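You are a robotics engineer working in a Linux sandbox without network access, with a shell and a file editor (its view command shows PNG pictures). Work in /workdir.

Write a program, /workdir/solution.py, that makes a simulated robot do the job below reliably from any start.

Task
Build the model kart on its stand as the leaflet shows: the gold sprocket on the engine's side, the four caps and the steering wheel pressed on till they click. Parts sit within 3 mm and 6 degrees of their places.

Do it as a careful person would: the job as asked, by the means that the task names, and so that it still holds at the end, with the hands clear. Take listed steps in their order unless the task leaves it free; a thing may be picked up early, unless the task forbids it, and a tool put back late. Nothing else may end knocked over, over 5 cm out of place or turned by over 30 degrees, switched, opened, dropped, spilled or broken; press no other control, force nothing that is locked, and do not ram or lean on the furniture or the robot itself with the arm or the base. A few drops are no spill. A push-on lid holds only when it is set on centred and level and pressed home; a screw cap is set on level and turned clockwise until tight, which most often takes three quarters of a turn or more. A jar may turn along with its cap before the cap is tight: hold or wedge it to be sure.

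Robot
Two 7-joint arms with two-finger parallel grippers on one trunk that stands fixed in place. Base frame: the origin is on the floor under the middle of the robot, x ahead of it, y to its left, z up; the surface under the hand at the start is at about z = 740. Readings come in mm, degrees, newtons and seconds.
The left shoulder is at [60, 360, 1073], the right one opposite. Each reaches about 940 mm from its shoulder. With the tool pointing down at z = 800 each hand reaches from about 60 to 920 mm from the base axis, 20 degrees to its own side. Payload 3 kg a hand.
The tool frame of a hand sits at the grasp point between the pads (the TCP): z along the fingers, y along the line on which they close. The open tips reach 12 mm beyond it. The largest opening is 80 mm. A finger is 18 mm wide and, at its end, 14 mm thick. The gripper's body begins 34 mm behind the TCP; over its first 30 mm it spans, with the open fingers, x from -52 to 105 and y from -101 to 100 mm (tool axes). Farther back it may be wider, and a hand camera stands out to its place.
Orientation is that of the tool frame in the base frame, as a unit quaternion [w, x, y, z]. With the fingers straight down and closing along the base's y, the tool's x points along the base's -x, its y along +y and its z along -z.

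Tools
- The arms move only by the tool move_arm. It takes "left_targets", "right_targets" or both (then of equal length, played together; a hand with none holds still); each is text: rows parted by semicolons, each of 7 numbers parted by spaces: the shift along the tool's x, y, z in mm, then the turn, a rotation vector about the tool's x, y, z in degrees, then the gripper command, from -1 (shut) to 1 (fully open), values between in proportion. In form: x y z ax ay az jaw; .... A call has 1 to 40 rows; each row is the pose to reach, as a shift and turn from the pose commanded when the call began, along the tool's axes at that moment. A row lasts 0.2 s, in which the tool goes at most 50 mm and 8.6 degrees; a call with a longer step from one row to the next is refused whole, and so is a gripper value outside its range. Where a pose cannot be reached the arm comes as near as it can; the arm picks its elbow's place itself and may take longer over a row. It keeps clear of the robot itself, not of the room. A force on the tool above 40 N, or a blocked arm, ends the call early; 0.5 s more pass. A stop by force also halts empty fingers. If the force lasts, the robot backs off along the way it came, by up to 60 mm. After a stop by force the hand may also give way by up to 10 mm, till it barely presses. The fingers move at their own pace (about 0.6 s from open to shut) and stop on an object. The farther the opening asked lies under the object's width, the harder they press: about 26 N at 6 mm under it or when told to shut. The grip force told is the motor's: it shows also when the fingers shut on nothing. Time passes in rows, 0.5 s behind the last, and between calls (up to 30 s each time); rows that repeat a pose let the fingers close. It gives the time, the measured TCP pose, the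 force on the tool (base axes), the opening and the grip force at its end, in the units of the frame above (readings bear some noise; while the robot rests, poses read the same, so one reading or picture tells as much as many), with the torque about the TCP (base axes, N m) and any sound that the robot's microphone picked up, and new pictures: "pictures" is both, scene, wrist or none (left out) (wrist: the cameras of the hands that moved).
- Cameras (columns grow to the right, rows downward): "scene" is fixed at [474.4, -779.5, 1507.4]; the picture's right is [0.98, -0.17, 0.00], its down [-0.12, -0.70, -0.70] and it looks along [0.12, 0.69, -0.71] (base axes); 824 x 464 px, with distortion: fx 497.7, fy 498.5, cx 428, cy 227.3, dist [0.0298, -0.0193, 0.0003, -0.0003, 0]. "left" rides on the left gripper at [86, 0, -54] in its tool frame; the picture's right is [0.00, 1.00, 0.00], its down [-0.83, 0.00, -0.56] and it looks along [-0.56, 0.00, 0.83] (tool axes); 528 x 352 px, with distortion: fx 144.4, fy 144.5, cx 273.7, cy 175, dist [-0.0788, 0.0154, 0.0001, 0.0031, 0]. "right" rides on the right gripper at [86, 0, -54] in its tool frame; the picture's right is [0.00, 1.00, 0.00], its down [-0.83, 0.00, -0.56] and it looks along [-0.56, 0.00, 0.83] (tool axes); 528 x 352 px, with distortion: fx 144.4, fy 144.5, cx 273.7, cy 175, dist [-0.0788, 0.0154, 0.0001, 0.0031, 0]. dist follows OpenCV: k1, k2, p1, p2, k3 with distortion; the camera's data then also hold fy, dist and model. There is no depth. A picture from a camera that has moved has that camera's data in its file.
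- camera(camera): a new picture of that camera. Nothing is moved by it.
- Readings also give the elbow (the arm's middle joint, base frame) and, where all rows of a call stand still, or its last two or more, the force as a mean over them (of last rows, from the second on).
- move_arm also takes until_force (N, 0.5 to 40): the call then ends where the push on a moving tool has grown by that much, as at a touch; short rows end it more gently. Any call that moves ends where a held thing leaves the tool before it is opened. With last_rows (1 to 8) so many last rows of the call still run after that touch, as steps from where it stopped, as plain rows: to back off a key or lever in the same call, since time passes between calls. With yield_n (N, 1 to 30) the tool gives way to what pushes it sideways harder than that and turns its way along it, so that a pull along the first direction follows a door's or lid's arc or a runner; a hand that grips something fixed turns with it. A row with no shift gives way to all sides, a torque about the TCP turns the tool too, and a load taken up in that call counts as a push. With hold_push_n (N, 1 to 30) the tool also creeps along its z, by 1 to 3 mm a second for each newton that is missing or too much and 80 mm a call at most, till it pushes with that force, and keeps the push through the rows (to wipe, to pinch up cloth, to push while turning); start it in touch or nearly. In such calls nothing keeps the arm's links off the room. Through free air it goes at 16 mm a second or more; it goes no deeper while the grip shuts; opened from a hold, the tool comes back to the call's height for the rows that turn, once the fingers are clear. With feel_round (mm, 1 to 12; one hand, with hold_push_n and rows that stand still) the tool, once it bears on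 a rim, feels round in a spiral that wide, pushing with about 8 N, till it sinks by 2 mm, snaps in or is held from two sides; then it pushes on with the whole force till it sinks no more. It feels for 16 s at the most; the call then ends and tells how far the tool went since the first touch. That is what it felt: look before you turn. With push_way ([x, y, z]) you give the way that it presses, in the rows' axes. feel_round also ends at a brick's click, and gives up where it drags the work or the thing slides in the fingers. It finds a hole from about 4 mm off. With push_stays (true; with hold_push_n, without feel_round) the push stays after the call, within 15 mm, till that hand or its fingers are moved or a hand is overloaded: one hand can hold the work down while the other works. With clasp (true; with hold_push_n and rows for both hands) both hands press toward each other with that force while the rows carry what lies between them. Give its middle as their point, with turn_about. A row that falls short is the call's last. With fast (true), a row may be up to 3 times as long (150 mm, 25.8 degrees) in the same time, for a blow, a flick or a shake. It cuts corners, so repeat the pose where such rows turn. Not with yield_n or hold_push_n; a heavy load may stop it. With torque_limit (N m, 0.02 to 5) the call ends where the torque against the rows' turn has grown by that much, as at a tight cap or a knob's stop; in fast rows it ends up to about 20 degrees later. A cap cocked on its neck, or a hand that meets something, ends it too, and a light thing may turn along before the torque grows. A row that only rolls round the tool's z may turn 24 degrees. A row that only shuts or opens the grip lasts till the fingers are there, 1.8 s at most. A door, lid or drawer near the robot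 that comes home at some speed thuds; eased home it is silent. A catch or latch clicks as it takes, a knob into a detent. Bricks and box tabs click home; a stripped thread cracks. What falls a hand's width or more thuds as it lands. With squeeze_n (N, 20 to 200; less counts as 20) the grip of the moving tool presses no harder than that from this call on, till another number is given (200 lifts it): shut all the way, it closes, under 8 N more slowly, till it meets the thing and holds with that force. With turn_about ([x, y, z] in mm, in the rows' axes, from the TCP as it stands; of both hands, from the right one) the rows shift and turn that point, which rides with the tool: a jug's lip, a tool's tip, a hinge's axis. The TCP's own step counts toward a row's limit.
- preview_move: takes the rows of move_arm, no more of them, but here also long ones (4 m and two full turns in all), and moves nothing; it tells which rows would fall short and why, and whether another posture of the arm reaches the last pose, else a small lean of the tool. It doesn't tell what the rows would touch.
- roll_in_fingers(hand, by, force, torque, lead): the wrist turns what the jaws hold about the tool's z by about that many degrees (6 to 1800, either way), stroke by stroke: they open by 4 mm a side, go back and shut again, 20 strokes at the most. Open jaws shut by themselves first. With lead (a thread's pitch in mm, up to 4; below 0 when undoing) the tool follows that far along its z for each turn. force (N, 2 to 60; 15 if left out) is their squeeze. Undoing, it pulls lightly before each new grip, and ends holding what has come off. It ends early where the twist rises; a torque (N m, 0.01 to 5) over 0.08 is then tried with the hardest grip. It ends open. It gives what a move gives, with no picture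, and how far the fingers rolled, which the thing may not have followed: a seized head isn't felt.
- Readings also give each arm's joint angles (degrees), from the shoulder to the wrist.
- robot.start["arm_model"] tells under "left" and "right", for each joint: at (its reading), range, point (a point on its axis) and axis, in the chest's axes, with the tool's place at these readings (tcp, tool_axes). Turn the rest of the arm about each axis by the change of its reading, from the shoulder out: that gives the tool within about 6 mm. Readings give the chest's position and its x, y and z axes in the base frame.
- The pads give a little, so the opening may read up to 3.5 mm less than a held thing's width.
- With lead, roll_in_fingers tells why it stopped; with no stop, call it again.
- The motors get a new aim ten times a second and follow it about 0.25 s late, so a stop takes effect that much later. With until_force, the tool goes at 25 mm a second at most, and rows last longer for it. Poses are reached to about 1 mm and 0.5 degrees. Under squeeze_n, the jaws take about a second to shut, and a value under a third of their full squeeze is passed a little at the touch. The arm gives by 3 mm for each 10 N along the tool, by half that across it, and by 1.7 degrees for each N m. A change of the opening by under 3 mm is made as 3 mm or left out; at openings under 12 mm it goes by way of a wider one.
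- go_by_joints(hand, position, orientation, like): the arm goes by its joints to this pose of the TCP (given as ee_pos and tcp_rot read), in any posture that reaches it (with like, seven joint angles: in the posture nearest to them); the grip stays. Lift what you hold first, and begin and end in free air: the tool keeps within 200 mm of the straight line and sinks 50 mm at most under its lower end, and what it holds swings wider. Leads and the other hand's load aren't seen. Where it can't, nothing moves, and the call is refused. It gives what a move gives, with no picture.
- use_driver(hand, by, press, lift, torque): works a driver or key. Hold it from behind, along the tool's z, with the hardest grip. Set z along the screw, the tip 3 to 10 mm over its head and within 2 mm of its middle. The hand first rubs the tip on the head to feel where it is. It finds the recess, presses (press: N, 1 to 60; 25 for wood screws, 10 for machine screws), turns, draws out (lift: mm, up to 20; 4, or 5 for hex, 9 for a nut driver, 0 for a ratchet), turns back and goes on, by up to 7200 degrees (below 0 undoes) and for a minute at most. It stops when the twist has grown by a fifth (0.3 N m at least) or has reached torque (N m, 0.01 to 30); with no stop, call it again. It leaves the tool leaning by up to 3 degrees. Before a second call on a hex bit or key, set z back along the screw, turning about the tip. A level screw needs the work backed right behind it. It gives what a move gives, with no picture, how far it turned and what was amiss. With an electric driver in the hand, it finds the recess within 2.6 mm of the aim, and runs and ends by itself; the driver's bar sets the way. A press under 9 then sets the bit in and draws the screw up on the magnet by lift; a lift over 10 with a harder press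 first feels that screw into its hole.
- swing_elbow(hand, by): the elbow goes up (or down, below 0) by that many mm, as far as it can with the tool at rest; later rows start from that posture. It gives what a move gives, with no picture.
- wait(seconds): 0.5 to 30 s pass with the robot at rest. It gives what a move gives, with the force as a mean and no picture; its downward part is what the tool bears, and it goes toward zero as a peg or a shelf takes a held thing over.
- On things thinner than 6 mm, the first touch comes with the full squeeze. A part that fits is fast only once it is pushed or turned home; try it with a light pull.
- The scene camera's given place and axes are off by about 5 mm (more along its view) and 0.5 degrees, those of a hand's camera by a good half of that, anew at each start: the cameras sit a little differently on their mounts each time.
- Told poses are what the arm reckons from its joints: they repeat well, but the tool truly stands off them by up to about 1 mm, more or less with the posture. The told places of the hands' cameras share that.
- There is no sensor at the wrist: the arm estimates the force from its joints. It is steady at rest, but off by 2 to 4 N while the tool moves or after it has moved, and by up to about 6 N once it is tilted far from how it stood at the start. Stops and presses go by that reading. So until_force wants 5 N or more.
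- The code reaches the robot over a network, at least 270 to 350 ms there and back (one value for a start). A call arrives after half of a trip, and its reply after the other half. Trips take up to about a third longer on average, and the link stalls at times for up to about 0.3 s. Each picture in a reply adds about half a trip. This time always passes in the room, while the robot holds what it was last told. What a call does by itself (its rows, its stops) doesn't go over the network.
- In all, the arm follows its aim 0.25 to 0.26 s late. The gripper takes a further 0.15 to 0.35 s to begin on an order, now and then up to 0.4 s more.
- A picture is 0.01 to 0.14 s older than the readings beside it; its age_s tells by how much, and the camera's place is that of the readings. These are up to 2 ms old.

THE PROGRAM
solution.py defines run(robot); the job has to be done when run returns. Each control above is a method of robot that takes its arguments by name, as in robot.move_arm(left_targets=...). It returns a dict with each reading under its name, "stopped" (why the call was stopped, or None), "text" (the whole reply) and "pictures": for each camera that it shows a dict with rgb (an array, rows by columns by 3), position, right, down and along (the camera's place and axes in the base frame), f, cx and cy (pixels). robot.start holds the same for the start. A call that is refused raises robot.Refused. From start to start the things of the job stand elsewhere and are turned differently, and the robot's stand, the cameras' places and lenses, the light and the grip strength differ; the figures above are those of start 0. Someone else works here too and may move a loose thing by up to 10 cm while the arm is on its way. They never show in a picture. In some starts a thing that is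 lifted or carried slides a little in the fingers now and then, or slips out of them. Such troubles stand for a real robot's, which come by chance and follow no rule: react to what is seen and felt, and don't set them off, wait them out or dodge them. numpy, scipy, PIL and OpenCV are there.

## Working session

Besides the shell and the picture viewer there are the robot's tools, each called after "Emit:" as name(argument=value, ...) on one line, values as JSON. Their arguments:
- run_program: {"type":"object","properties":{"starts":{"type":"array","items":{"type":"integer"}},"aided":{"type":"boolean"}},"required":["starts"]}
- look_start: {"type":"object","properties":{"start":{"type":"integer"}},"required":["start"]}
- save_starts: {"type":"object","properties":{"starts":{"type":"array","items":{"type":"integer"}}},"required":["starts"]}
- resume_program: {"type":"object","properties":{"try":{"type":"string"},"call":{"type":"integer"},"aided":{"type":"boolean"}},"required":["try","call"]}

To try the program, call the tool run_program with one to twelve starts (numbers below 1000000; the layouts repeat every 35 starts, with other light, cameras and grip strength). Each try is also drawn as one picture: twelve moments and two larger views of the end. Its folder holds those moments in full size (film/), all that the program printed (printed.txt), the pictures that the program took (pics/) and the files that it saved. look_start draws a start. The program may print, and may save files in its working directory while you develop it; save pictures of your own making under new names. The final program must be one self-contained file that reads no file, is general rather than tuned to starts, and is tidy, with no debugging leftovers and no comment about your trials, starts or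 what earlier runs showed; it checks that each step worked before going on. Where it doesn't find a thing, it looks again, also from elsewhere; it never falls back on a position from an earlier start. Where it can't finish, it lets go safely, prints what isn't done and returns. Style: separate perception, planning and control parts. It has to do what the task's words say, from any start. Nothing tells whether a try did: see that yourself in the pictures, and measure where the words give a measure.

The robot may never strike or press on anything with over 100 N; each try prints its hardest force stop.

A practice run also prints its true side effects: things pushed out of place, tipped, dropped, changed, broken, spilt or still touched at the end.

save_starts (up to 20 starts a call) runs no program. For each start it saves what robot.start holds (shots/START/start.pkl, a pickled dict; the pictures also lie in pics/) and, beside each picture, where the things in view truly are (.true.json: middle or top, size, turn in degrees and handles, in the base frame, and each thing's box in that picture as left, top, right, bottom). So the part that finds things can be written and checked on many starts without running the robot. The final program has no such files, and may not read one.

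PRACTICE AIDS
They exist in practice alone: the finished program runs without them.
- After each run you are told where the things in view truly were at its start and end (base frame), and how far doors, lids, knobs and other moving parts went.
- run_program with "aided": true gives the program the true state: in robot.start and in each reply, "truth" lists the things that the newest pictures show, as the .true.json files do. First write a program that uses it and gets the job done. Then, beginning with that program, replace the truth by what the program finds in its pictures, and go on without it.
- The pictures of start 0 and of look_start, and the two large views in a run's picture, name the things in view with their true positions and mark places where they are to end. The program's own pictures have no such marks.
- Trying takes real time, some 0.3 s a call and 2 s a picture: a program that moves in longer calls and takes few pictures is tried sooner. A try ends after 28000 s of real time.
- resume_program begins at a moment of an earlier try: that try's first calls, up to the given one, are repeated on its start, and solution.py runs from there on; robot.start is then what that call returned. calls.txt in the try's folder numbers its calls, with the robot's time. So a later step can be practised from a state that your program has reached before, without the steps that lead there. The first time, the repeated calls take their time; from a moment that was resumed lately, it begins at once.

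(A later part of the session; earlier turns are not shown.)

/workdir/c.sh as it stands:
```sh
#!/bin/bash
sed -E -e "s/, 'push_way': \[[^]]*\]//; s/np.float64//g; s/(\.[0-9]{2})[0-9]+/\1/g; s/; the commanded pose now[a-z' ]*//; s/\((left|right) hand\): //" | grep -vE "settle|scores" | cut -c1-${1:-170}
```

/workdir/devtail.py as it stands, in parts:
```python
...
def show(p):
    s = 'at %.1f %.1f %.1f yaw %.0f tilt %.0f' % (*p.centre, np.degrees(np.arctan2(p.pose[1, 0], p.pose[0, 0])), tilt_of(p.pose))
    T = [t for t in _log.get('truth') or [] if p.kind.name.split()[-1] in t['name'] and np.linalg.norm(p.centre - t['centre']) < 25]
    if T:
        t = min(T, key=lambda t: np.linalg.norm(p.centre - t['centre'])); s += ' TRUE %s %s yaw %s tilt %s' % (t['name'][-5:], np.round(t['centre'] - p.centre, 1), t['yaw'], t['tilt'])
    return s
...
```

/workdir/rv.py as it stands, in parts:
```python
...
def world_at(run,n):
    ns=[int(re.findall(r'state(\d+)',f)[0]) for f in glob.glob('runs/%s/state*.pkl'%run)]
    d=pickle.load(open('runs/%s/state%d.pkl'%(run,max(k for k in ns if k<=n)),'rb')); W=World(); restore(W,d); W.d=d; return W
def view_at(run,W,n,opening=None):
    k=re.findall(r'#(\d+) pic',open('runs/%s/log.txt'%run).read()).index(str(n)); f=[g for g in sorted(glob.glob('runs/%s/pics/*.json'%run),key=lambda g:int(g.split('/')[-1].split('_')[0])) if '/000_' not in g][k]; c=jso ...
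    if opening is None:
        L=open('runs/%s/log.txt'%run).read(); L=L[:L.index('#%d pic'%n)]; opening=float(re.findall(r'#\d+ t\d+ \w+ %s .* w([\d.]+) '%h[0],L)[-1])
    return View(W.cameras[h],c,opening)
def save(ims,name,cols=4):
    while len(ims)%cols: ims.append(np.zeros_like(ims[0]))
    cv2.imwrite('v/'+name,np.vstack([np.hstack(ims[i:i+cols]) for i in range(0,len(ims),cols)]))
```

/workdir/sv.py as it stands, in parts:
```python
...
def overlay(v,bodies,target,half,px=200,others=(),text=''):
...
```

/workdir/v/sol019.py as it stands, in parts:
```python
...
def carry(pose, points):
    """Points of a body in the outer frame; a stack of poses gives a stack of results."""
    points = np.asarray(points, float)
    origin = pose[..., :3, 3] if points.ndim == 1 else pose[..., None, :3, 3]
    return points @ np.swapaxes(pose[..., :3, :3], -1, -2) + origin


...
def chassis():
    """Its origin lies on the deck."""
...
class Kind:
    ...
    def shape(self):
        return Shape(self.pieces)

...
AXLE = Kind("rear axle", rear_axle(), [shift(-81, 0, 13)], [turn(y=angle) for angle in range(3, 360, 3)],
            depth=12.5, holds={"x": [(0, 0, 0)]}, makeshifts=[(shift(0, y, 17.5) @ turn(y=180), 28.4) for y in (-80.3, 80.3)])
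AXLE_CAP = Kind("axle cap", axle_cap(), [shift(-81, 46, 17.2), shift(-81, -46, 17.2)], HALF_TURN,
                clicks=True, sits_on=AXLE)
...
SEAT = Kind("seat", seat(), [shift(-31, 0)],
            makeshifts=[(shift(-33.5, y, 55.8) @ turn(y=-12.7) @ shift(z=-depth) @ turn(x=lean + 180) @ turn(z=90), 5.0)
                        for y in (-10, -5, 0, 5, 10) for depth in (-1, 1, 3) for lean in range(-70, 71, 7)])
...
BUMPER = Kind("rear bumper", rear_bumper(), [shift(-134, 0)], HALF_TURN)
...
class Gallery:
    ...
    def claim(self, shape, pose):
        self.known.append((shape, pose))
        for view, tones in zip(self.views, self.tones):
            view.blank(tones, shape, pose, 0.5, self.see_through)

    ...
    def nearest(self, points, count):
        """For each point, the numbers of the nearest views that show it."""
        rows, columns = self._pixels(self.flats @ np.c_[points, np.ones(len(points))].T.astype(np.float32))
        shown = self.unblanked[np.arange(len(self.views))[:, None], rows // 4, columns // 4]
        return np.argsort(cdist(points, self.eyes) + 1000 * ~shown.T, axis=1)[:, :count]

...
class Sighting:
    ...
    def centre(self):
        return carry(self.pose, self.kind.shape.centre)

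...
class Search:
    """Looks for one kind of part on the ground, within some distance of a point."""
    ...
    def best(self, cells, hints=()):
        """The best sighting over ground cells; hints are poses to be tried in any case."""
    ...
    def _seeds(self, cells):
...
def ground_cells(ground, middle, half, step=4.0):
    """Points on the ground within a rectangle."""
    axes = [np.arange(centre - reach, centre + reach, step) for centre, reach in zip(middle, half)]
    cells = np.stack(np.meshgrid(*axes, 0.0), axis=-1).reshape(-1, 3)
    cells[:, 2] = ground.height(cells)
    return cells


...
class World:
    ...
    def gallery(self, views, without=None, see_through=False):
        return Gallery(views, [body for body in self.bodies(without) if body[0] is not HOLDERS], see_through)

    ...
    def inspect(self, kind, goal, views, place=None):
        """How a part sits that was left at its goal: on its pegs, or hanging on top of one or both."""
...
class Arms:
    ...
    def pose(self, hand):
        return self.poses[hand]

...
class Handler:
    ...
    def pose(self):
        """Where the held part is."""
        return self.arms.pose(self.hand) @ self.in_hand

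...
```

```bash
cd /workdir && cat rv.py sv.py | cut -c1-260; for s in 35 37 38 42; do echo == $s;  awk '/^=====/{k=$2" "$3} /^down/{print k, $0}' runs/019_start$s/log.txt | grep -v engine | sed 's/ down//' | tr -s ' ' | tr '\n' ';'; echo; done
```

```text
from sv import *
import json,re
def world_at(run,n):
    ns=[int(re.findall(r'state(\d+)',f)[0]) for f in glob.glob('runs/%s/state*.pkl'%run)]
    d=pickle.load(open('runs/%s/state%d.pkl'%(run,max(k for k in ns if k<=n)),'rb')); W=World(); restore(W,d); W.d=d; return W
def view_at(run,W,n,opening=None):
    k=re.findall(r'#(\d+) pic',open('runs/%s/log.txt'%run).read()).index(str(n)); f=[g for g in sorted(glob.glob('runs/%s/pics/*.json'%run),key=lambda g:int(g.split('/')[-1].split('_')[0])) if '/000_' not in g][k]; c=json.load(open(f)); c['rgb']=cv2.imread(f[:
    if opening is None:
        L=open('runs/%s/log.txt'%run).read(); L=L[:L.index('#%d pic'%n)]; opening=float(re.findall(r'#\d+ t\d+ \w+ %s .* w([\d.]+) '%h[0],L)[-1])
    return View(W.cameras[h],c,opening)
def save(ims,name,cols=4):
    while len(ims)%cols: ims.append(np.zeros_like(ims[0]))
    cv2.imwrite('v/'+name,np.vstack([np.hstack(ims[i:i+cols]) for i in range(0,len(ims),cols)]))
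import pickle,glob
from kart import *
from devlib import sheet
def loadsv(s):
    d=pickle.load(open(sorted(glob.glob('/workdir/runs/*_start%d/survey.pkl'%s))[-1],'rb'))
    for c in d['shots']: c['rgb']=cv2.imdecode(c['rgb'],1)
    return d
import time
from devlib import virt
TN={'rear axle':'kart rear axle','front wheel':'kart front wheel','seat':'kart seat','radiator':'kart radiator','engine':'kart engine','fuel tank':'kart fuel tank','silencer':'kart silencer','rear bumper':'kart rear bumper','steering wheel':'kart steering whee
def cdict(v):
    R=v.pose[:3,:3]; c=v.camera; return dict(rgb=np.clip(v.image,0,255).astype(np.uint8),position=v.eye,right=R[:,0],down=R[:,1],along=R[:,2],f=c.focal[0],fy=c.focal[1],cx=c.middle[0],cy=c.middle[1],dist=c.dist)
def overlay(v,bodies,target,half,px=200,others=(),text=''):
    im,pr=virt(cdict(v),target,half,px,1.3,.75)
    for i,(sh,W) in enumerate(bodies):
        o=Outline(v,sh,W,[b for j,b in enumerate(bodies) if j!=i]+list(others)+v.fingers,1500)
        if len(o.own_points):
            for u in pr(carry(W,o.own_points)):
                x,y=int(round(u[0])),int(round(u[1]))
                if 0<=x<px-1 and 0<=y<px-1: im[y,x]=(0,255,255) if i%2==0 else (255,0,255)
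    cv2.putText(im,text,(2,12),0,.42,(255,255,255)); return im
def truths(d):
    T={}
    for tr in d['truth']:
        for t in tr: T[t['name'],round(t['centre'][0]),round(t['centre'][1])]=t
    return list(T.values())
def versus(p,T):
    c=[t for t in T if t['name']==TN.get(p.kind.name,p.kind.name)]
    if not c: return None
    t=min(c,key=lambda t:np.linalg.norm(t['centre']-p.centre)); tw=p.pose@p.kind.symmetries[:2]
    dy=min(abs((np.degrees(np.arctan2(q[1,0],q[0,0]))-t['yaw']+180)%360-180) for q in tw) if p.kind is not KINGPIN_CAP and t['tilt']<50 else 0
    return np.linalg.norm(t['centre']-p.centre),dy,(min(abs(tilt_of(q)-t['tilt']) for q in tw) if p.kind is not AXLE else 0),t
def setup(s):
    d=loadsv(s); W=World(); V=W.set_up({h:[(c,c['width']) for c in d['shots'] if c['cam']==h] for h in HANDS},np.array([*d['mat'],750.]),dict.fromkeys(HANDS,CAMERA_IN_TOOL)); return d,W,V
KIND={k.name:k for k in BUILD_ORDER}
def quick(s):
    d=loadsv(s); r=pickle.load(open('/workdir/v/r%d.pkl'%s,'rb')); W=World(); V=[]
    for h in HANDS:
        P=[c for c in d['shots'] if c['cam']==h]; W.cameras[h]=cam=Camera(P,CAMERA_IN_TOOL); cam.offset=r['off'][h]; V+=[View(cam,c,c['width']) for c in P]
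    W.chassis=r['chassis']; W.ground=Ground(W.chassis); W.leaflet=r['leaflet']; return d,W,V,r
== 35
rear axle [ 0.2 0.5 -0.1];axle cap [0.5 0.8 1.7];axle cap [-0.7 -0.6 5.9];axle cap [ 0.6 -2.2 2.6];front wheel [-0.4 0.7 0.4];front wheel [-0.3 0.7 -0.2];kingpin cap [ 0.5 -0.4 1.4];kingpin cap [-0.3 0.7 1.6];seat [0.4 0.6 3.3];radiator [-0.2 0.8 6.7];radiator [-0.6 0.4 5.7];radiator [-0.3 1. 6.1];radiator [ 3.1 -2.1 4.2];radiator [5.7 0.6 1.4];fuel tank [-0.2 -0.1 -0.3];silencer [-0. 0.4 1. ];steering column [-0.3 0.3 1.2];steering wheel [-0.2 1. 4.5];steering wheel [-2.8 4.3 1.1];nose cone [0.3 0.2 0.5];number panel [0.4 0.1 2.9];rear bumper [-0.6 0.5 0.4];side pod [-0. 0.6 0.7];side pod [-0.4 -0.6 1.9];side pod [-0.3 0.3 2. ];side pod [-0.5 0.2 1.9];
== 37
rear axle [ 0.1 0.3 -0.2];axle cap [0.5 0.7 1.3];axle cap [0.6 0.7 1.4];front wheel [-0.2 -0. 0. ];front wheel [0.4 0.3 0.7];kingpin cap [-0.2 0.5 1.7];kingpin cap [-0.1 0.4 1.4];seat [-0.3 0.2 0.7];radiator [-0. 0.3 1.1];fuel tank [0.3 0. 0.2];silencer [-0.2 0. 1. ];steering column [-0.9 -0. 2.5];steering wheel [-0. 0.2 2.9];nose cone [0.1 0.2 0.4];number panel [-0.4 0. 0.6];rear bumper [-0.1 0.3 0.8];side pod [ 0.2 -0.2 1. ];side pod [0.2 0.6 1.4];
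== 38
rear axle [-0.2 0.4 -0. ];axle cap [0.5 0.6 1.9];axle cap [-0.1 -0.1 1.5];axle cap [-0.2 -0.7 2.8];front wheel [-0.4 -0.2 0.8];front wheel [0.7 0.2 0.5];kingpin cap [0.4 0.5 2.3];kingpin cap [0.1 0.7 1.5];seat [0.4 0.2 0.8];radiator [0.5 0.9 2.1];fuel tank [0.3 0.3 0.1];fuel tank [ 0.2 0. -0.3];silencer [ 0.2 -0.1 1.7];steering column [-0.3 0.3 2.4];steering wheel [-0.4 -0. 2.3];nose cone [ 0. 0.3 -0.1];number panel [-1.1 0.2 3.1];rear bumper [-0.1 0.8 0.7];side pod [-0.4 0.3 1. ];side pod [ 0.3 -0.2 1.5];
== 42
rear axle [-0. 0.4 -0.1];axle cap [-0. 0.4 1.5];axle cap [-0.2 0.4 1.3];front wheel [-0.6 0.2 -0. ];front wheel [-0.5 -0.2 0.3];kingpin cap [-0.3 0.5 1.8];kingpin cap [0.1 0.3 2.1];seat [ 0.6 -0.7 1.8];radiator [-0. 0.3 0.9];fuel tank [-0.8 0.4 0. ];fuel tank [-0.3 0.6 0.2];silencer [ 0.3 -0.1 1.1];steering column [-0.3 0. 1.2];steering wheel [-0.4 0.7 2.5];nose cone [-0.6 -0.1 -0.1];number panel [-1.6 -0. 3.3];number panel [-2.8 -0.7 3. ];rear bumper [0.3 1.8 0.6];side pod [-0.3 0.1 1.1];side pod [0.2 0.8 0.7];
```

```bash
cd /workdir && export OMP_NUM_THREADS=1 OPENBLAS_NUM_THREADS=1; awk '/^===== seat/,/^===== fuel/' runs/019_start35/log.txt | grep -E "pic|^plan|=====" | ./c.sh 200 | tr '\n' ' '; cat > t1.py <<'EOF'
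from rv import *
import re,sys
run='019_start35'; L=open('runs/%s/log.txt'%run).read(); S=L[L.index('===== seat'):L.index('===== fuel')]
ns=[int(n) for n in re.findall(r'#(\d+) pic',S)]
W=world_at(run,ns[-1]+3); ims=[]
seatp=W.chassis@SEAT.places[0]
for n in ns[6:]:
    v=view_at(run,W,n)
    c=carry(seatp,[0,0,25])
    if np.linalg.norm(v.eye-c)<190: ims.append(overlay(v,[(SEAT.shape,seatp)],c,60,300,text=str(n)))
save(ims[:12],'a.png')
EOF
python t1.py
```

```text
===== seat    #207 pic l    #209 pic l    #211 pic l    #213 pic l plan seat ('left', True, False, (0.9), (44.40), (58.40), (55.40), '[840.2 308.9 781.7 | 5.6 172.5 -0.4]', '[-13.4 -0.0 32.0 | 0.0 172.5 0.0]')    #215 pic l    #220 pic l    #223 pic l    #228 pic l ===== radiator    #230 pic l    #232 pic l    #234 pic l    #236 pic l plan radiator ('left', True, False, (0.8), (10.00), (24.00), (21.00), '[613.7 359.5 779.7 | -91.7 -154.9 0.0]', '[0.0 0.0 30.0 | 127.3 -127.3 -0.0]')    #238 pic l    #244 pic l    #248 pic l    #250 pic l    #252 pic l    #254 pic l plan radiator ('left', True, False, (0.9), (26.00), (40.00), (37.00), '[623.7 330.9 792.2 | 179.2 16.8 -0.0]', '[2.5 -0.0 42.5 | -0.0 -180.0 -0.0]')    #256 pic l    #261 pic l    #264 pic l    #270 pic l    #279 pic l ===== engine    #281 pic l    #283 pic l plan engine ('left', True, False, (0.9), (22.20), (36.20), (33.20), '[728.7 310.7 790.6 | 173.6 47.7 0.0]', '[9.9 0.0 40.6 | -0.0 -180.0 -0.0]')    #285 pic l    #290 pic l    #293 pic l    #301 pic l    #309 pic l    #311 pic l    #320 pic l ===== fuel tank 
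```

View /workdir/v/a.png

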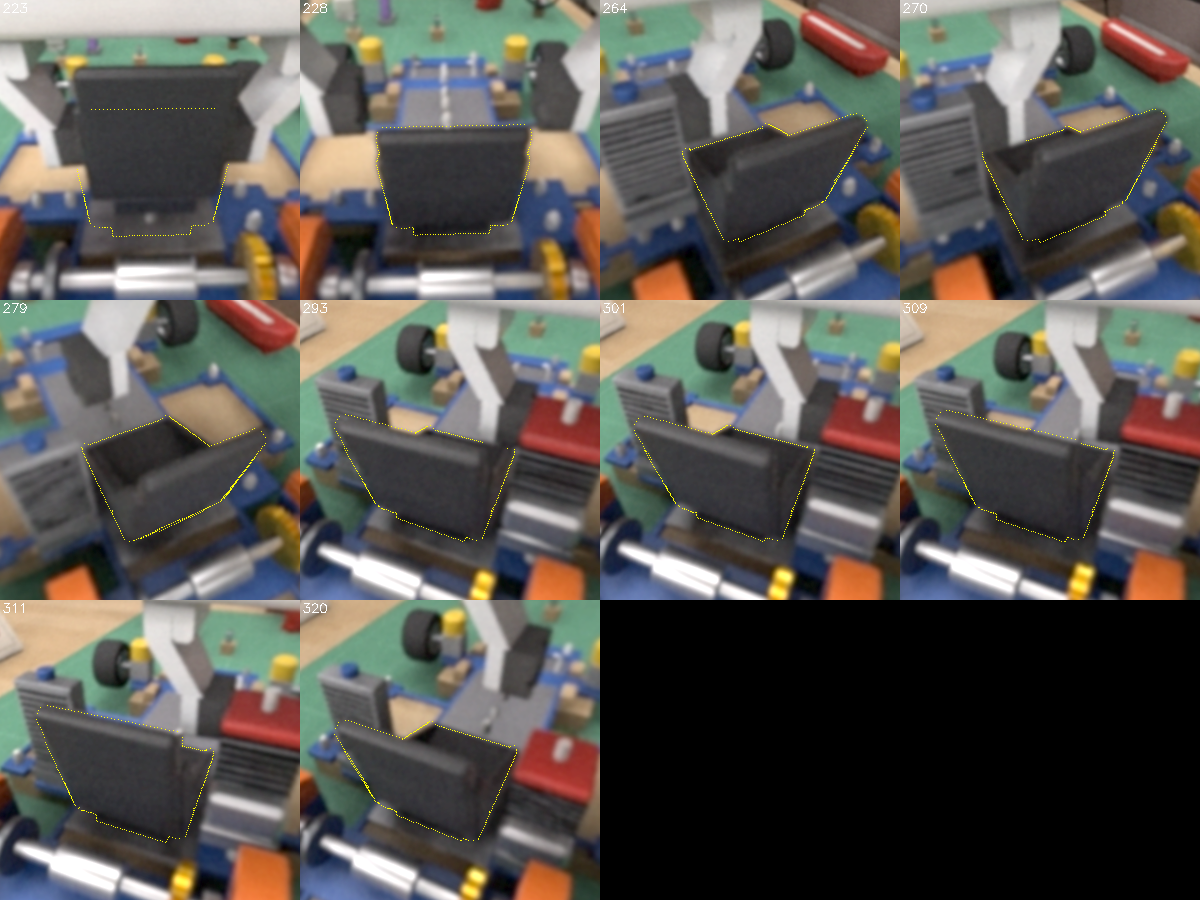

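```bash
cd /workdir && export OMP_NUM_THREADS=1 OPENBLAS_NUM_THREADS=1; awk '/#124 /,/===== front/' runs/019_start38/log.txt | grep -vE "^   #.* move . [0-9]*r  ->" | ./c.sh 200 | head -40; grep -E "^plan axle" runs/019*/log.txt | ./c.sh 220; cat > t1.py <<'EOF'
from rv import *
import re,sys
run='019_start38'
W=world_at(run,146); ims=[]
p=W.chassis@AXLE_CAP.places[1]
for n in (106,124,126,128):
    v=view_at(run,W,n)
    c=carry(p,[0,0,5])
    ims.append(overlay(v,[(AXLE_CAP.shape,p)],c,35,300,text=str(n)))
save(ims[:12],'a.png')
EOF
python t1.py
```

```text
   #124 pic l
inspect axle cap [-0.1 -0.0 1.9 | 1.2 -0.5 0.6] 1.36 True at 549.6 64.9 792.3 yaw 91 tilt 1
   #126 pic l
   #128 pic l
examine axle cap ((1.32), array([0.5, 1.3]), 'at 549.2 64.8 792.1 yaw 90 tilt 0')
plan axle cap ('right', True, False, (1.3), (30.00), (44.00), (41.00), '[549.2 64.8 800.5 | 0.4 -180.0 0.0]', '[0.0 0.0 14.9 | 127.3 -127.3 -0.0]')
   #131 pic r
confirm [-0.4 0.8 0.0 | 0.1 0.1 0.4] 0.68 [-0.3 0.2 0.4 | -0.0 -0.0 0.1] 0.71 at 549.4 65.0 792.5 yaw -90 tilt 0
   #132 t251 move r 7r {'until_force': 7.0} -> [549.6, 65.1, 800.7] F[1.2, 0.4, 0.8] w44.1  
   #133 t252 move r 2r {'until_force': 7.0} -> [548.4, 65.4, 800.8] F[1.4, 0.0, 0.4] w44.1  
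reach True [0.3 0.7 0.1 | 0.1 -0.1 -0.2]
grip 29.6 30.00
   #135 t256 move r 6r {'until_force': 14.0} -> [548.4, 64.8, 817.3] F[0.0, -0.1, 0.7] w29.6  
   #137 pic r
in hand [-0.5 0.1 -0.3 | -0.1 1.3 0.0] 1.07 at 549.1 65.6 833.5 yaw -89 tilt 2
   #139 t261 move r 5r {'until_force': 10.5} -> [547.8, 65.1, 809.3] F[1.9, 0.3, 0.8] w29.6  
   #140 pic r
in hand [-0.3 -0.0 0.3 | -0.2 1.2 0.1] 0.97 at 548.9 65.6 801.2 yaw -90 tilt 1
chassis [0.7 1.7 -0.0 | 0.0 0.0 0.1] 0.57 2087
aim [-0.8 -1.6 10.9 | -1.1 0.3 -0.4]
   #141 t262 move r 2r {'until_force': 7.0} -> [549.1, 64.7, 808.3] F[1.2, -0.3, 0.8] w29.6  
   #142 t265 move r 15r {'until_force': 7.0} -> [548.4, 64.6, 801.2] F[0.4, 0.5, 0.1] w29.6 row 10 TOUCH
down [-0.2 -0.7  2.8]
   #143 t268 move r 12r {'hold_push_n': 20} -> [548.4, 64.7, 799.9] F[-6.2, -4.8, 19.2] w29.6  {'heard': 'snap'}
   #144 t270 move r 5r {'hold_push_n': 4} -> [548.2, 64.6, 799.4] F[-2.6, -0.4, 3.3] w29.6  
   #147 pic r
inspect axle cap [-0.1 0.3 0.3 | -1.4 -0.4 0.7] 1.11 True at 550.8 65.0 790.6 yaw -89 tilt 1
== checkpoint 147 fitted 3 real 213 cpu 33 MB 344
===== front wheel
runs/019_start35/log.txt:plan axle cap ('left', True, False, (1.3), (30.00), (44.00), (41.00), '[562.1 423.7 764.8 | -178.9 -19.6 0.0]', '[0.0 -2.5 14.9 | -127.3 -127.3 0.0]')
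runs/019_start35/log.txt:plan axle cap ('right', True, False, (3.5), (30.00), (38.00), (41.00), '[518.8 24.8 765.0 | 141.3 72.6 9.3]', '[0.0 5.9 19.8 | 119.3 119.3 -15.7]')
runs/019_start37/log.txt:plan axle cap ('left', True, False, (1.3), (30.00), (44.00), (41.00), '[667.7 339.7 765.6 | 174.2 45.1 -0.0]', '[0.0 0.0 14.9 | 127.3 -127.3 -0.0]')
runs/019_start37/log.txt:plan axle cap ('left', False, False, (3.4), (12.00), (20.00), (26.00), '[504.7 153.7 755.9 | 164.5 73.1 -0.0]', '[17.5 0.0 14.9 | 0.0 -180.0 -0.0]')
runs/019_start37/log.txt:plan axle cap ('left', True, False, (1.3), (30.00), (44.00), (41.00), '[562.2 183.5 765.6 | 127.5 127.0 -0.0]', '[0.0 0.0 14.9 | 127.3 -127.3 -0.0]')
runs/019_start38/log.txt:plan axle cap ('left', True, False, (1.3), (30.00), (44.00), (41.00), '[516.5 257.5 764.3 | 46.0 174.0 -0.0]', '[0.0 0.0 14.9 | 127.3 -127.3 -0.0]')
runs/019_start38/log.txt:plan axle cap ('left', True, False, (3.4), (30.00), (44.00), (41.00), '[615.3 419.5 756.2 | -139.8 -105.6 -9.2]', '[0.0 -9.6 17.4 | 123.4 -123.4 8.1]')
runs/019_start38/log.txt:plan axle cap ('right', True, False, (1.3), (30.00), (44.00), (41.00), '[549.2 64.8 800.5 | 0.4 -180.0 0.0]', '[0.0 0.0 14.9 | 127.3 -127.3 -0.0]')
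runs/019_start42/log.txt:plan axle cap ('left', True, False, (1.8), (30.00), (44.00), (41.00), '[484.2 394.7 767.0 | 106.4 -145.1 -1.8]', '[0.0 2.5 17.4 | 127.3 -127.3 -0.0]')
runs/019_start42/log.txt:plan axle cap ('left', False, False, (3.0), (12.00), (26.00), (26.00), '[473.7 362.3 765.5 | -0.6 175.1 -0.1]', '[6.7 0.0 16.9 | 0.0 -150.0 -0.0]')
runs/019_start42/log.txt:plan axle cap ('right', True, False, (1.3), (30.00), (44.00), (41.00), '[509.5 14.7 765.9 | 173.8 46.7 -0.0]', '[0.0 -0.0 14.9 | 127.3 -127.3 -0.0]')
```

View /workdir/v/a.png

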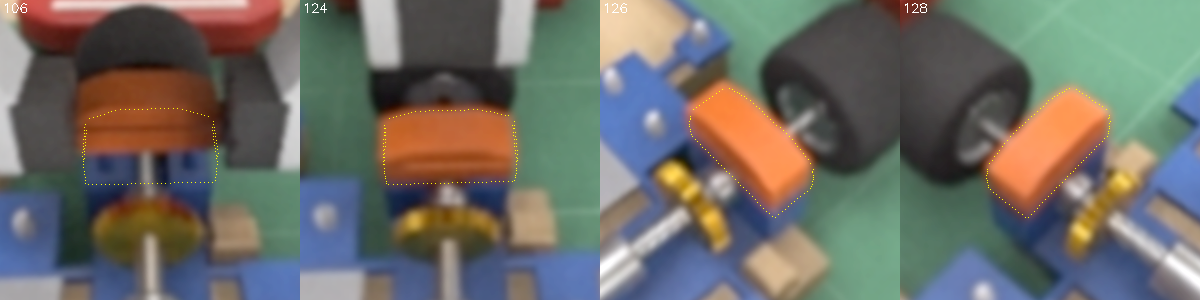

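```bash
cd /workdir && cat src/45_search.py
```

```text
# ======================================================================================
# Perception: finding parts by their paints
# ======================================================================================

def spread_directions(count):
    heights = 1 - (2 * np.arange(count) + 1) / count
    angles = np.arange(count) * np.pi * (3 - np.sqrt(5))
    return np.c_[np.sqrt(1 - heights ** 2) * np.cos(angles), np.sqrt(1 - heights ** 2) * np.sin(angles), heights]


def evenly(weights, count):
    """Rows picked in proportion to their weights, in an order in which each beginning is a fair share."""
    ticks = (np.arange(count) * 0.618034 + 0.3) % 1 * weights.sum()
    return np.minimum(np.searchsorted(np.cumsum(weights), ticks), len(weights) - 1)


def levelled(up):
    """The least turn that brings a direction upright."""
    axis = np.cross(up, UP)
    axis = unit(axis) if np.linalg.norm(axis) > 1e-6 else np.array([1.0, 0, 0])
    return turn(*(axis * np.degrees(np.arccos(np.clip(up[2], -1, 1)))))


def visible_skin(shape, eye, count):
    """Some of the skin points that an eye sees."""
    facing = np.maximum(dot(shape.skin_normal, unit(eye - shape.skin)), 0) ** 1.5 * shape.skin_area
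    rows = evenly(facing, count)
    depth = shape.cast(eye, unit(shape.skin[rows] - eye))[0]
    return rows[np.abs(depth - np.linalg.norm(shape.skin[rows] - eye, axis=1)) < 1.5]


def shading(shape, pose, views):
    """From -1 to 1: how well the faces that look upward are the lighter ones of their paint."""
    lights, ups = [np.zeros(1)], [np.zeros(1)]
    for view in views:
        rows = visible_skin(shape, carry(inverse(pose), view.eye), 160)
        pixels = view.project(carry(pose, shape.skin[rows]))
        rgb, paints = sample(view.image, pixels[None])[0], shape.skin_colour[rows]
        usable = view.camera.holds(pixels) & (VOTES[paints, tones_of(rgb)] > 0)
        for paint in np.unique(paints[usable]):
            chosen = usable & (paints == paint)
            light, up = features_of(rgb[chosen])[:, 0], shape.skin_normal[rows[chosen]] @ pose[2, :3]
            lights.append(light - light.mean())
            ups.append(up - up.mean())
    lights, ups = np.concatenate(lights), np.concatenate(ups)
    return lights @ ups / (np.linalg.norm(lights) * np.linalg.norm(ups) + 0.002 * len(ups))


def paintwork(shape, pose, views, others):
    """From -1 to 1: how well the views show a body's paints where nothing hides it."""
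    votes = []
    for view in views:
        rows = visible_skin(shape, carry(inverse(pose), view.eye), 200)
        points = carry(pose, shape.skin[rows])
        pixels, depth = view.project(points), first_hit([*view.fingers, *others], view.eye, unit(points - view.eye))[0]
        shown = view.camera.holds(pixels) & (depth > np.linalg.norm(points - view.eye, axis=1) - 1)
        votes += list(VOTES[shape.skin_colour[rows], tones_of(sample(view.image, pixels[None])[0])][shown])
    return sum(votes) / (len(votes) + 5)


def likeliest(kind, priors, views, others=(), **options):
    """The best sighting among fits that start from several priors; the first is the one expected."""
    sightings = []
    for prior in priors:
        fit = Fit(kind.shape, prior, views, others, most=400, **options)
        sightings.append(Sighting(kind, fit.pose, fit.agreement + 0.7 * paintwork(kind.shape, fit.pose, views, others)))
    note("      scores", np.round([one.score for one in sightings], 2))  #dev
    return max(sightings, key=lambda one: one.score + 0.07 * (one is sightings[0]))


DIRECTIONS = spread_directions(150).astype(np.float32)
IS_INSIDE = np.arange(72) % 3 != 2


class Looks:
    """How a shape looks from all sides: spots on it with their paints, and spots just beside it."""

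    def __init__(self, shape):
        self.shape = shape
        sides = [self._spots(direction) for direction in DIRECTIONS]
        self.spots = np.array([np.c_[spots, np.ones(len(spots))].T for spots, _ in sides], np.float32)
        self.paints = np.array([paints for _, paints in sides])
        self.rests = self._rests()
        self.anchors = [self._anchor(rest[2, :3]) for rest in self.rests]
        self.hull = np.vstack([shape.corners[::len(shape.corners) // 80 + 1], shape.skin[evenly(shape.skin_area, 80)]])

    def _spots(self, direction):
        shape = self.shape
        eye = shape.centre + direction * max(200, 2 * shape.radius)
        spots, paints = np.zeros((len(IS_INSIDE), 3)), np.zeros(len(IS_INSIDE), int)
        rows = visible_skin(shape, eye, 240)
        rarity = np.bincount(shape.skin_colour[rows])[shape.skin_colour[rows]] ** -0.4
        rows = rows[evenly(rarity * np.where(shape.skin_colour[rows] == STEEL, 0.6, 1), IS_INSIDE.sum())]
        spots[IS_INSIDE], paints[IS_INSIDE] = shape.skin[rows], shape.skin_colour[rows]
        rows, points, outward = shape.contours(eye)
        picks = evenly(shape.edges[rows, 14], 160)
        beside = points[picks] + outward[picks] * (2.8 + 0.008 * shape.radius)
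        free = np.isinf(shape.cast(eye, unit(beside - eye))[0])
        free &= np.isinf(shape.cast(eye, unit((beside + points[picks]) / 2 - eye))[0])
        chosen = evenly(free + 1e-9, (~IS_INSIDE).sum())
        spots[~IS_INSIDE] = beside[chosen]
        paints[~IS_INSIDE] = shape.colours[shape.edges[rows[picks[chosen]], 13].astype(int)]
        return spots, paints

    def _rests(self):
        """The poses in which the shape can lie on the plane z = 0, the upright one first."""
        shape = self.shape
        middle = np.average(shape.skin, axis=0, weights=shape.skin_area)
        faces = ConvexHull(shape.corners).equations
        heights = -(faces[:, :3] @ middle + faces[:, 3])
        feet = middle + heights[:, None] * faces[:, :3]
        steady = np.array([(faces[:, :3] @ foot + faces[:, 3]).max() < 0.03 for foot in feet])
        ups = [UP]
        for face in np.argsort(heights):
            if steady[face] and (np.array(ups) @ -faces[face, :3]).max() < np.cos(np.radians(24)):
                ups.append(-faces[face, :3])
        return np.array([shift(z=-(shape.corners @ up).min()) @ levelled(up) for up in ups])

    def _anchor(self, up):
        """A point in the midst of a patch of one paint, as seen from above, and that paint."""
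        shape = self.shape
        eye = shape.centre + 400 * up
        rows = visible_skin(shape, eye, 60)
        ring = spread_directions(40)[10:30] * [1, 1, 0] @ levelled(up)[:3, :3]
        around = shape.skin[rows, None] + np.vstack([2.5 * ring, 5 * ring])
        paints = shape.cast(eye, unit(around.reshape(-1, 3) - eye))[1].reshape(len(rows), -1)
        own = shape.skin_colour[rows]
        worth = (paints == own[:, None]).mean(1) * np.where(own == STEEL, 0.6, np.where(own > WHITE, 1.2, 1))
        best = np.argmax(worth - 0.001 * np.linalg.norm(shape.skin[rows] - shape.centre, axis=1))
        return shape.skin[rows[best]], own[best]

    def steadiness(self, rest):
        """By how many degrees the shape can be tipped from a rest before it falls over."""
        corners = carry(rest, self.shape.corners)
        base = corners[corners[:, 2] < corners[:, 2].min() + 0.7, :2]
        middle = carry(rest, np.average(self.shape.skin, axis=0, weights=self.shape.skin_area))
        ways = unit(DIRECTIONS[:, :2])
        return np.degrees(np.arctan2(((base - middle[:2]) @ ways.T).max(0).min(), middle[2]))


@functools.cache
def looks_of(kind):
    return Looks(kind.shape)


class Gallery:
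    """Views in which parts are looked for; what is already accounted for gets blanked."""

    def __init__(self, views, known=(), see_through=False):
        """see_through: what lies in front of known bodies, in other paints than theirs, still shows."""
        self.views, self.see_through = views, see_through
        self.tones = np.array([view.flat_tones() for view in views])
        self.flats = np.array([view.flat for view in views], np.float32)
        self.eyes = np.array([view.eye for view in views])
        self.unblanked = self.tones[:, ::4, ::4] != UNSEEN
        self.known = []
        for shape, pose in known:
            self.claim(shape, pose)

    def claim(self, shape, pose):
        self.known.append((shape, pose))
        for view, tones in zip(self.views, self.tones):
            view.blank(tones, shape, pose, 0.5, self.see_through)

    @staticmethod
    def _pixels(spots):
        depth = np.maximum(spots[..., 2, :], 1e-3)
        return (np.clip(spots[..., 1, :] / depth + 0.5, 0, FLAT_SIZE[1] - 1).astype(np.int32),
                np.clip(spots[..., 0, :] / depth + 0.5, 0, FLAT_SIZE[0] - 1).astype(np.int32))

    def nearest(self, points, count):
        """For each point, the numbers of the nearest views that show it."""
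        rows, columns = self._pixels(self.flats @ np.c_[points, np.ones(len(points))].T.astype(np.float32))
        shown = self.unblanked[np.arange(len(self.views))[:, None], rows // 4, columns // 4]
        return np.argsort(cdist(points, self.eyes) + 1000 * ~shown.T, axis=1)[:, :count]

    def votes_at(self, points, numbers, paint):
        """The mean vote for a paint at each point, over the given views."""
        spots = self.flats[numbers] @ np.c_[points, np.ones(len(points))].astype(np.float32)[:, None, :, None]
        tones = self.tones[(numbers[..., None], *self._pixels(spots))][..., 0]
        return VOTES[paint, tones].sum(1) / ((tones != UNSEEN).sum(1) + 0.5)

    def likeness(self, looks, poses, numbers, count=len(IS_INSIDE)):
        """From -1 to 1: how much each pose looks like what its views show."""
        signs = np.where(IS_INSIDE, 1.0, -1.1)[:count].astype(np.float32)
        out = np.empty(len(poses))
        for first in range(0, len(poses), 2000):
            some, views = poses[first:first + 2000].astype(np.float32), numbers[first:first + 2000]
            eyes = (self.eyes[views] - carry(some, looks.shape.centre)[:, None]).astype(np.float32)
            sides = np.argmax(eyes @ some[:, :3, :3] @ DIRECTIONS.T, axis=2)
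            spots = self.flats[views] @ some[:, None] @ looks.spots[sides, :, :count]
            tones = self.tones[(views[..., None], *self._pixels(spots))]
            weights = 1 / np.linalg.norm(eyes, axis=2)
            votes = VOTES[looks.paints[sides, :count], tones]
            votes = np.where(signs < 0, np.maximum(votes + 0.8, 0) * (tones != UNSEEN), votes)
            seen = (tones != UNSEEN) @ (signs > 0).astype(np.float32) / (signs > 0).sum()
            out[first:first + 2000] = ((votes @ signs * weights).sum(1) / (signs > 0).sum()
                                       / ((0.75 * seen + 0.25) * weights).sum(1))
        return out


def distinct(kind, poses, scores, count, apart, turned):
    """The best poses, leaving out those that lie near a better one."""
    centres, kept = carry(poses, kind.shape.centre), []
    free = np.argsort(-scores)[:40 * count]
    twins = kind.symmetries[::max(1, len(kind.symmetries) // 24), :3, :3]
    while len(free) and len(kept) < count:
        kept.append(free[0])
        traces = np.einsum("nij,mij->nm", poses[free, :3, :3], poses[free[0], :3, :3] @ twins).max(1)
        near = np.linalg.norm(centres[free] - centres[free[0]], axis=1) < apart
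        free = free[~(near & (traces > 1 + 2 * np.cos(np.radians(turned))))]
    return poses[kept]


class Sighting:
    """Where a part was found, and how sure that is."""

    def __init__(self, kind, pose, score):
        self.kind, self.pose, self.score = kind, pose, score
        self.seen_from = None

    @property
    def body(self):
        return self.kind.shape, self.pose

    @property
    def centre(self):
        return carry(self.pose, self.kind.shape.centre)

    @property
    def upright(self):
        return tilt_of(self.kind.nearest_twin(self.pose, np.eye(4))) < 12

    def is_at(self, goal):
        """Whether the part shows well enough, and sits at the goal."""
        distance, angle = self.kind.gap(self.pose, goal)
        return self.score > 0.35 and distance < 3.2 and angle < 7


class Search:
    """Looks for one kind of part on the ground, within some distance of a point."""

    def __init__(self, gallery, ground, kind, upright=False):
        self.gallery, self.ground, self.kind, self.looks = gallery, ground, kind, looks_of(kind)
        self.rests = 1 if upright else len(self.looks.rests)
        self.random = np.random.default_rng(0)

    def best(self, cells, hints=()):
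        """The best sighting over ground cells; hints are poses to be tried in any case."""
        poses = np.array([*self._seeds(cells), *hints])
        if len(poses) == 0:
            return None
        poses, scores = self._refined(poses)
        upright = (poses[:, None] @ self.kind.symmetries[:2])[..., 2, 2].max(1) > 0.9
        rivals = [*hints[:1], *distinct(self.kind, poses[upright], scores[upright], 2, 5, 20),
                  *distinct(self.kind, poses[~upright], scores[~upright], 3, 5, 20)]
        return max(map(self.settled, rivals), key=lambda sighting: sighting.score)

    def _seeds(self, cells):
        gallery, looks, shape = self.gallery, self.looks, self.kind.shape
        numbers = gallery.nearest(cells + 15 * UP, 3)
        yaws = turns_about(np.outer(np.linspace(0, 360, max(12, round(0.45 * shape.radius)), endpoint=False), UP))
        poses, views, ups = [], [], np.zeros((0, 3))
        for number, (rest, (anchor, paint)) in enumerate(zip(looks.rests[:self.rests], looks.anchors)):
            if len(ups) and (ups @ (rest @ self.kind.symmetries)[:, 2, :3].T).max() > 0.98:
                continue
            ups = np.vstack([ups, rest[2, :3]])
            rest = shift(z=self.kind.raised * (number == 0)) @ rest
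            spot = carry(rest, anchor)
            votes = gallery.votes_at(cells + spot[2] * UP, numbers, paint)
            rows = np.argsort(-votes)[:1500]
            rows = rows[votes[rows] > -0.2]
            placed = np.tile(yaws @ shift(-spot[0], -spot[1]) @ rest, (len(rows), 1, 1, 1)).astype(np.float32)
            placed[..., :3, 3] += cells[rows, None]
            poses.append(placed.reshape(-1, 4, 4))
            views.append(np.repeat(numbers[rows], len(yaws), axis=0))
        poses, views = np.concatenate(poses), np.concatenate(views)
        rows = np.argsort(-gallery.likeness(looks, poses, views[:, :2], 18))[:3000]
        poses = poses[rows].astype(float)
        scores = gallery.likeness(looks, poses, views[rows]) + 0.1 * (poses[:, 2, 2] > 0.9)
        return distinct(self.kind, poses, scores, 40, 8, 30)

    def _oddness(self, poses):
        """How much poses speak against themselves by sinking into the ground, floating or leaning."""
        gaps = self.ground.clearance(carry(poses, self.looks.hull)).min(1)
        leans = np.degrees(np.arccos(np.clip(poses[:, 2, :3] @ self.looks.rests[:, 2, :3].T, -1, 1)))
        leans = np.minimum(leans, 30) / 30 + 1.5 * (np.arange(leans.shape[1]) > 0)
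        return 0.03 * np.maximum(-gaps - 1, 0) + 0.01 * np.clip(gaps - 1 - self.kind.raised, 0, 12) + 0.05 * leans.min(1)

    def _refined(self, poses):
        gallery, looks, shape = self.gallery, self.looks, self.kind.shape
        swing = min(14, 400 / shape.radius)
        for size, count in ((1, 40), (0.8, 40), (0.7, 30), (0.5, 20), (0.4, 20), (0.3, 14), (0.2, 14), (0.15, 14)):
            centres = carry(poses, shape.centre)
            steps = self.random.normal(size=(len(poses), 20, 6)) * size * (self.random.random((len(poses), 20, 6)) < 0.5)
            steps[:, 0] = 0
            turns = np.einsum("nij,nkj->nki", poses[:, :3, :3], steps[..., 3:] * self._swings())
            tried = turns_about(turns.reshape(-1, 3), np.repeat(centres, 20, axis=0), 3.5 * steps[..., :3].reshape(-1, 3))
            tried = tried @ np.repeat(poses, 20, axis=0)
            scores = gallery.likeness(looks, tried, np.repeat(gallery.nearest(centres, 5), 20, axis=0))
            scores = (scores - self._oddness(tried)).reshape(-1, 20)
            order = np.argsort(-scores.max(1) - 0.1 * (poses[:, 2, 2] > 0.9))[:count]
            poses, scores = tried.reshape(-1, 20, 4, 4)[order, scores.argmax(1)[order]], scores.max(1)[order]
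        return poses, scores

    def _swings(self):
        """How far to try turning about each of the shape's axes: less where its ends would swing wide."""
        half = (self.kind.shape.high - self.kind.shape.low) / 2
        return np.minimum(16, 330 / np.sqrt((half ** 2).sum() - half ** 2))

    def settled(self, pose):
        """Fits the edges, with the part resting flat on the ground if that does about as well as leaning."""
        gallery, shape = self.gallery, self.kind.shape
        numbers = gallery.nearest(carry(pose, shape.centre)[None], 5)
        views = [gallery.views[number] for number in numbers[0]]
        others = nearby(gallery.known, carry(pose, shape.centre), shape.radius + 80)
        fits = [Fit(shape, Prior(pose, (3, 3, 3, 8, 8, 8)), views, others)]
        resting = self._resting(fits[0].pose)
        if resting is not None:
            fits.append(Fit(shape, Prior(resting, (3, 3, 0.4, 0.1, 0.1, 8)), views, others, (2, 1.5)))
        fit = fits[-1] if fits[-1].agreement > 0.9 * fits[0].agreement else fits[0]
        likeness = gallery.likeness(self.looks, fit.pose[None], numbers)[0]
        score = 0.7 * likeness + fit.agreement + 0.4 * shading(shape, fit.pose, views) - self._oddness(fit.pose[None])[0]
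        return Sighting(self.kind, fit.pose, score)

    def _resting(self, pose):
        """The pose laid flat on its nearest side, if it lies nearly so and wholly on one level."""
        ups = self.looks.rests[:, 2, :3] @ pose[:3, :3].T
        up, centre = ups[np.argmax(ups[:, 2] + 0.01 * (np.arange(len(ups)) == 0))], carry(pose, self.kind.shape.centre)
        pose = shift(*centre) @ levelled(up) @ shift(*-centre) @ pose
        corners = carry(pose, self.kind.shape.corners)
        gap = (corners[:, 2] - self.ground.height(corners)).min()
        if up[2] < np.cos(np.radians(12)):
            return None
        return shift(z=-gap) @ pose if abs(gap) < 3 else pose


def nearby(bodies, point, distance):
    return [(shape, pose) for shape, pose in bodies
            if np.linalg.norm(carry(pose, shape.centre) - point) < distance + shape.radius]


def ground_cells(ground, middle, half, step=4.0):
    """Points on the ground within a rectangle."""
    axes = [np.arange(centre - reach, centre + reach, step) for centre, reach in zip(middle, half)]
    cells = np.stack(np.meshgrid(*axes, 0.0), axis=-1).reshape(-1, 3)
    cells[:, 2] = ground.height(cells)
    return cells
```

```bash
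cd /workdir && export OMP_NUM_THREADS=1 OPENBLAS_NUM_THREADS=1; cat >> rv.py <<'EOF'
def pics_of(run):
    L=open('runs/%s/log.txt'%run).read(); ns=[int(n) for n in re.findall(r'#(\d+) pic',L)]
    fs=[g for g in sorted(glob.glob('runs/%s/pics/*.json'%run),key=lambda g:int(g.split('/')[-1].split('_')[0])) if '/000_' not in g]
    return dict(zip(ns,fs)),L
def survey_views(run):
    P,L=pics_of(run); n=int(re.findall(r'checkpoint (\d+)',L)[0]); W=world_at(run,n)
    return W,[view_at(run,W,k,80.0) for k in P if k<=n]
EOF
cat > t1.py <<'EOF'
from rv import *
import sys
for run,c in (('019_start38',[645,365,764]),('019_start42',[595,352,764])):
    W,V=survey_views(run); old=W.loose; W.loose=[]
    g=W.gallery(V); cells=ground_cells(W.ground,W.ground.pose[:2,3],(330,640))
    f=Search(g,W.ground,AXLE).best(cells); g.claim(*f.body)
    S=Search(g,W.ground,BUMPER); seeds=S._seeds(cells); print(len(seeds),np.sort(np.linalg.norm(carry(seeds,BUMPER.shape.centre)-c,axis=1))[:5].round())
    f=S.best(cells); print(f.score,show(f))
    f2=S.best(ground_cells(W.ground,c[:2],(110,110))); print(f2.score,show(f2), W.ground.mat)
    print([ (p.kind.name,round(p.score,2),p.centre.round()) for p in old if np.linalg.norm(p.centre-c)<110])
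    if run.endswith('38'): ims=[overlay(V[k],[f2.body],f2.centre,110,300,text=str(k)) for k in g.nearest(f2.centre[None],4)[0]]
save(ims,'a.png')
EOF
python t1.py
```

```text
40 [ 54. 355. 366. 374. 376.]
0.35743377443953234 at 292.2 106.1 753.2 yaw 1 tilt 0
1.636727032659763 at 644.4 365.4 763.2 yaw -90 tilt 0 749.555326966952
[('engine', np.float64(1.0), array([603., 317., 774.])), ('axle cap', np.float64(1.48), array([612., 411., 746.]))]
40 [288. 288. 288. 289. 289.]
0.41105284444134627 at 317.2 177.0 752.3 yaw -3 tilt 107
1.6072497218233952 at 594.8 350.3 763.6 yaw 178 tilt 0 751.262617047219
[('engine', np.float64(1.03), array([663., 324., 775.])), ('silencer', np.float64(0.91), array([666., 415., 756.]))]
```

View /workdir/v/a.png

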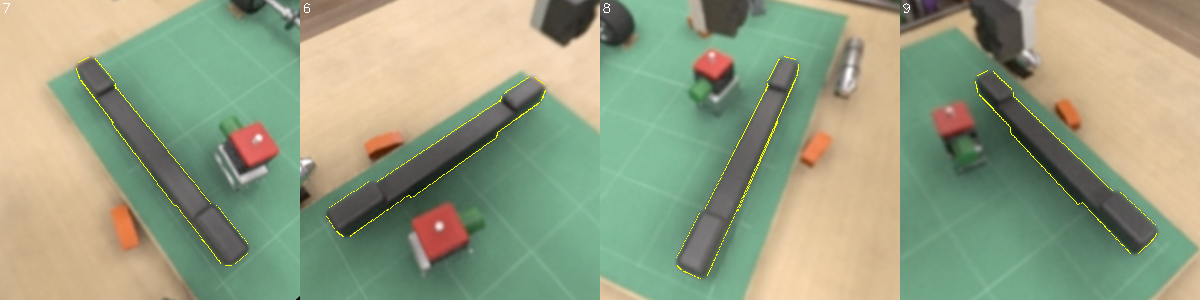

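```bash
cd /workdir && export OMP_NUM_THREADS=1 OPENBLAS_NUM_THREADS=1; cat rep.py pl.py | cut -c1-250; python - <<'EOF'
from rep import *
import inspect
print([ (n,str(inspect.signature(f))) for n,f in list(globals().items()) if n in('rep','meth','fn','drop')])
EOF
```

```text
"""rep(path, old, new): exact unique replace"""
def rep(path,old,new,n=1):
    p='/workdir/src/'+path if '/' not in path else path; s=open(p).read(); assert s.count(old)>=1,('missing',old); assert n==0 or s.count(old)==n,('count',s.count(old),old); open(p,'w').write(s.replace(old,new))
import ast
def meth(path,cls,new):
    """replace or add methods of a class; new is indented by 4"""
    import textwrap
    p='/workdir/src/'+path; src=textwrap.dedent(new).strip('\n'); NL=src.split('\n')
    for f in ast.parse(src).body:
        s=open(p).read(); L=s.split('\n'); C=[c for c in ast.parse(s).body if getattr(c,'name','')==cls][0]
        st=min([f.lineno]+[d.lineno for d in f.decorator_list]); t=[('    '+l if l else l) for l in NL[st-1:f.end_lineno]]
        o=[g for g in C.body if getattr(g,'name',0)==f.name]
        if o: o=o[0]; L[min([o.lineno]+[d.lineno for d in o.decorator_list])-1:o.end_lineno]=t
        else: L[C.end_lineno:C.end_lineno]=['']+t
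        open(p,'w').write('\n'.join(L))
def drop(path,name,cls=None):
    p='/workdir/src/'+path; s=open(p).read(); L=s.split('\n'); B=ast.parse(s).body
    if cls: B=[c for c in B if getattr(c,'name','')==cls][0].body
    o=[g for g in B if getattr(g,'name',0)==name][0]; del L[min([o.lineno]+[d.lineno for d in o.decorator_list])-(2 if cls else 3):o.end_lineno]; open(p,'w').write('\n'.join(L))
def fn(path,new):
    from setfn import setfn; setfn('/workdir/src/'+path,new.strip('\n'))
from sv import *
import sys
def world_of(s):
    w=pickle.load(open('v/w%d.pkl'%s,'rb')); W=World(); W.chassis=w['chassis']; W.ground=Ground(W.chassis); W.leaflet=w['leaflet']; W.loose=[Sighting(KIND[n],p,1) for n,p in w['loose']]
    st=pickle.load(open('runs/011_start%d/survey.pkl'%s,'rb'))['start']; return W,{h:Kinematics(st,h) for h in HANDS}
tl=lambda k,p:tilt_of(k.nearest_twin(p,np.eye(4)))
if __name__=='__main__':
  for s in map(int,sys.argv[1:]):
    W,K=world_of(s); t=time.time(); out=[]
    for k in BUILD_ORDER:
        for place in k.places:
            p=[p for p in W.loose if p.kind is k][0]; m=''; t0=tl(k,p.pose); xy=p.centre[:2]
            for i in range(4):
                c=Planner(W,K,p).next_carry(W.chassis@place)
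                if c is None: m+=' NONE'; break
                m+=' %s%.1f'%(c.pick.hand[0],c.cost)
                if c.final: break
                if c.onward:
                    o=c.onward; P=Planner(W,K,p); st=next(P.ways_down(o.pick.hand,Hold(k,inverse(o.pick.tool)@o.pick.pose,o.width)),None); m+='HO'; c.put=st or c.put
                p.pose=c.put.pose; m+='>t%.0f'%tl(k,p.pose)
            if i or c is None or c.cost>4: out.append('%s(t%.0f %.0f,%.0f):%s;'%(k.name,t0,*xy,m))
            W.loose.remove(p); W.fitted.append((k,place))
    print(s,'%.0fs'%(time.time()-t),' '.join(out),flush=True)
[('rep', '(path, old, new, n=1)'), ('meth', '(path, cls, new)'), ('drop', '(path, name, cls=None)'), ('fn', '(path, new)')]
```

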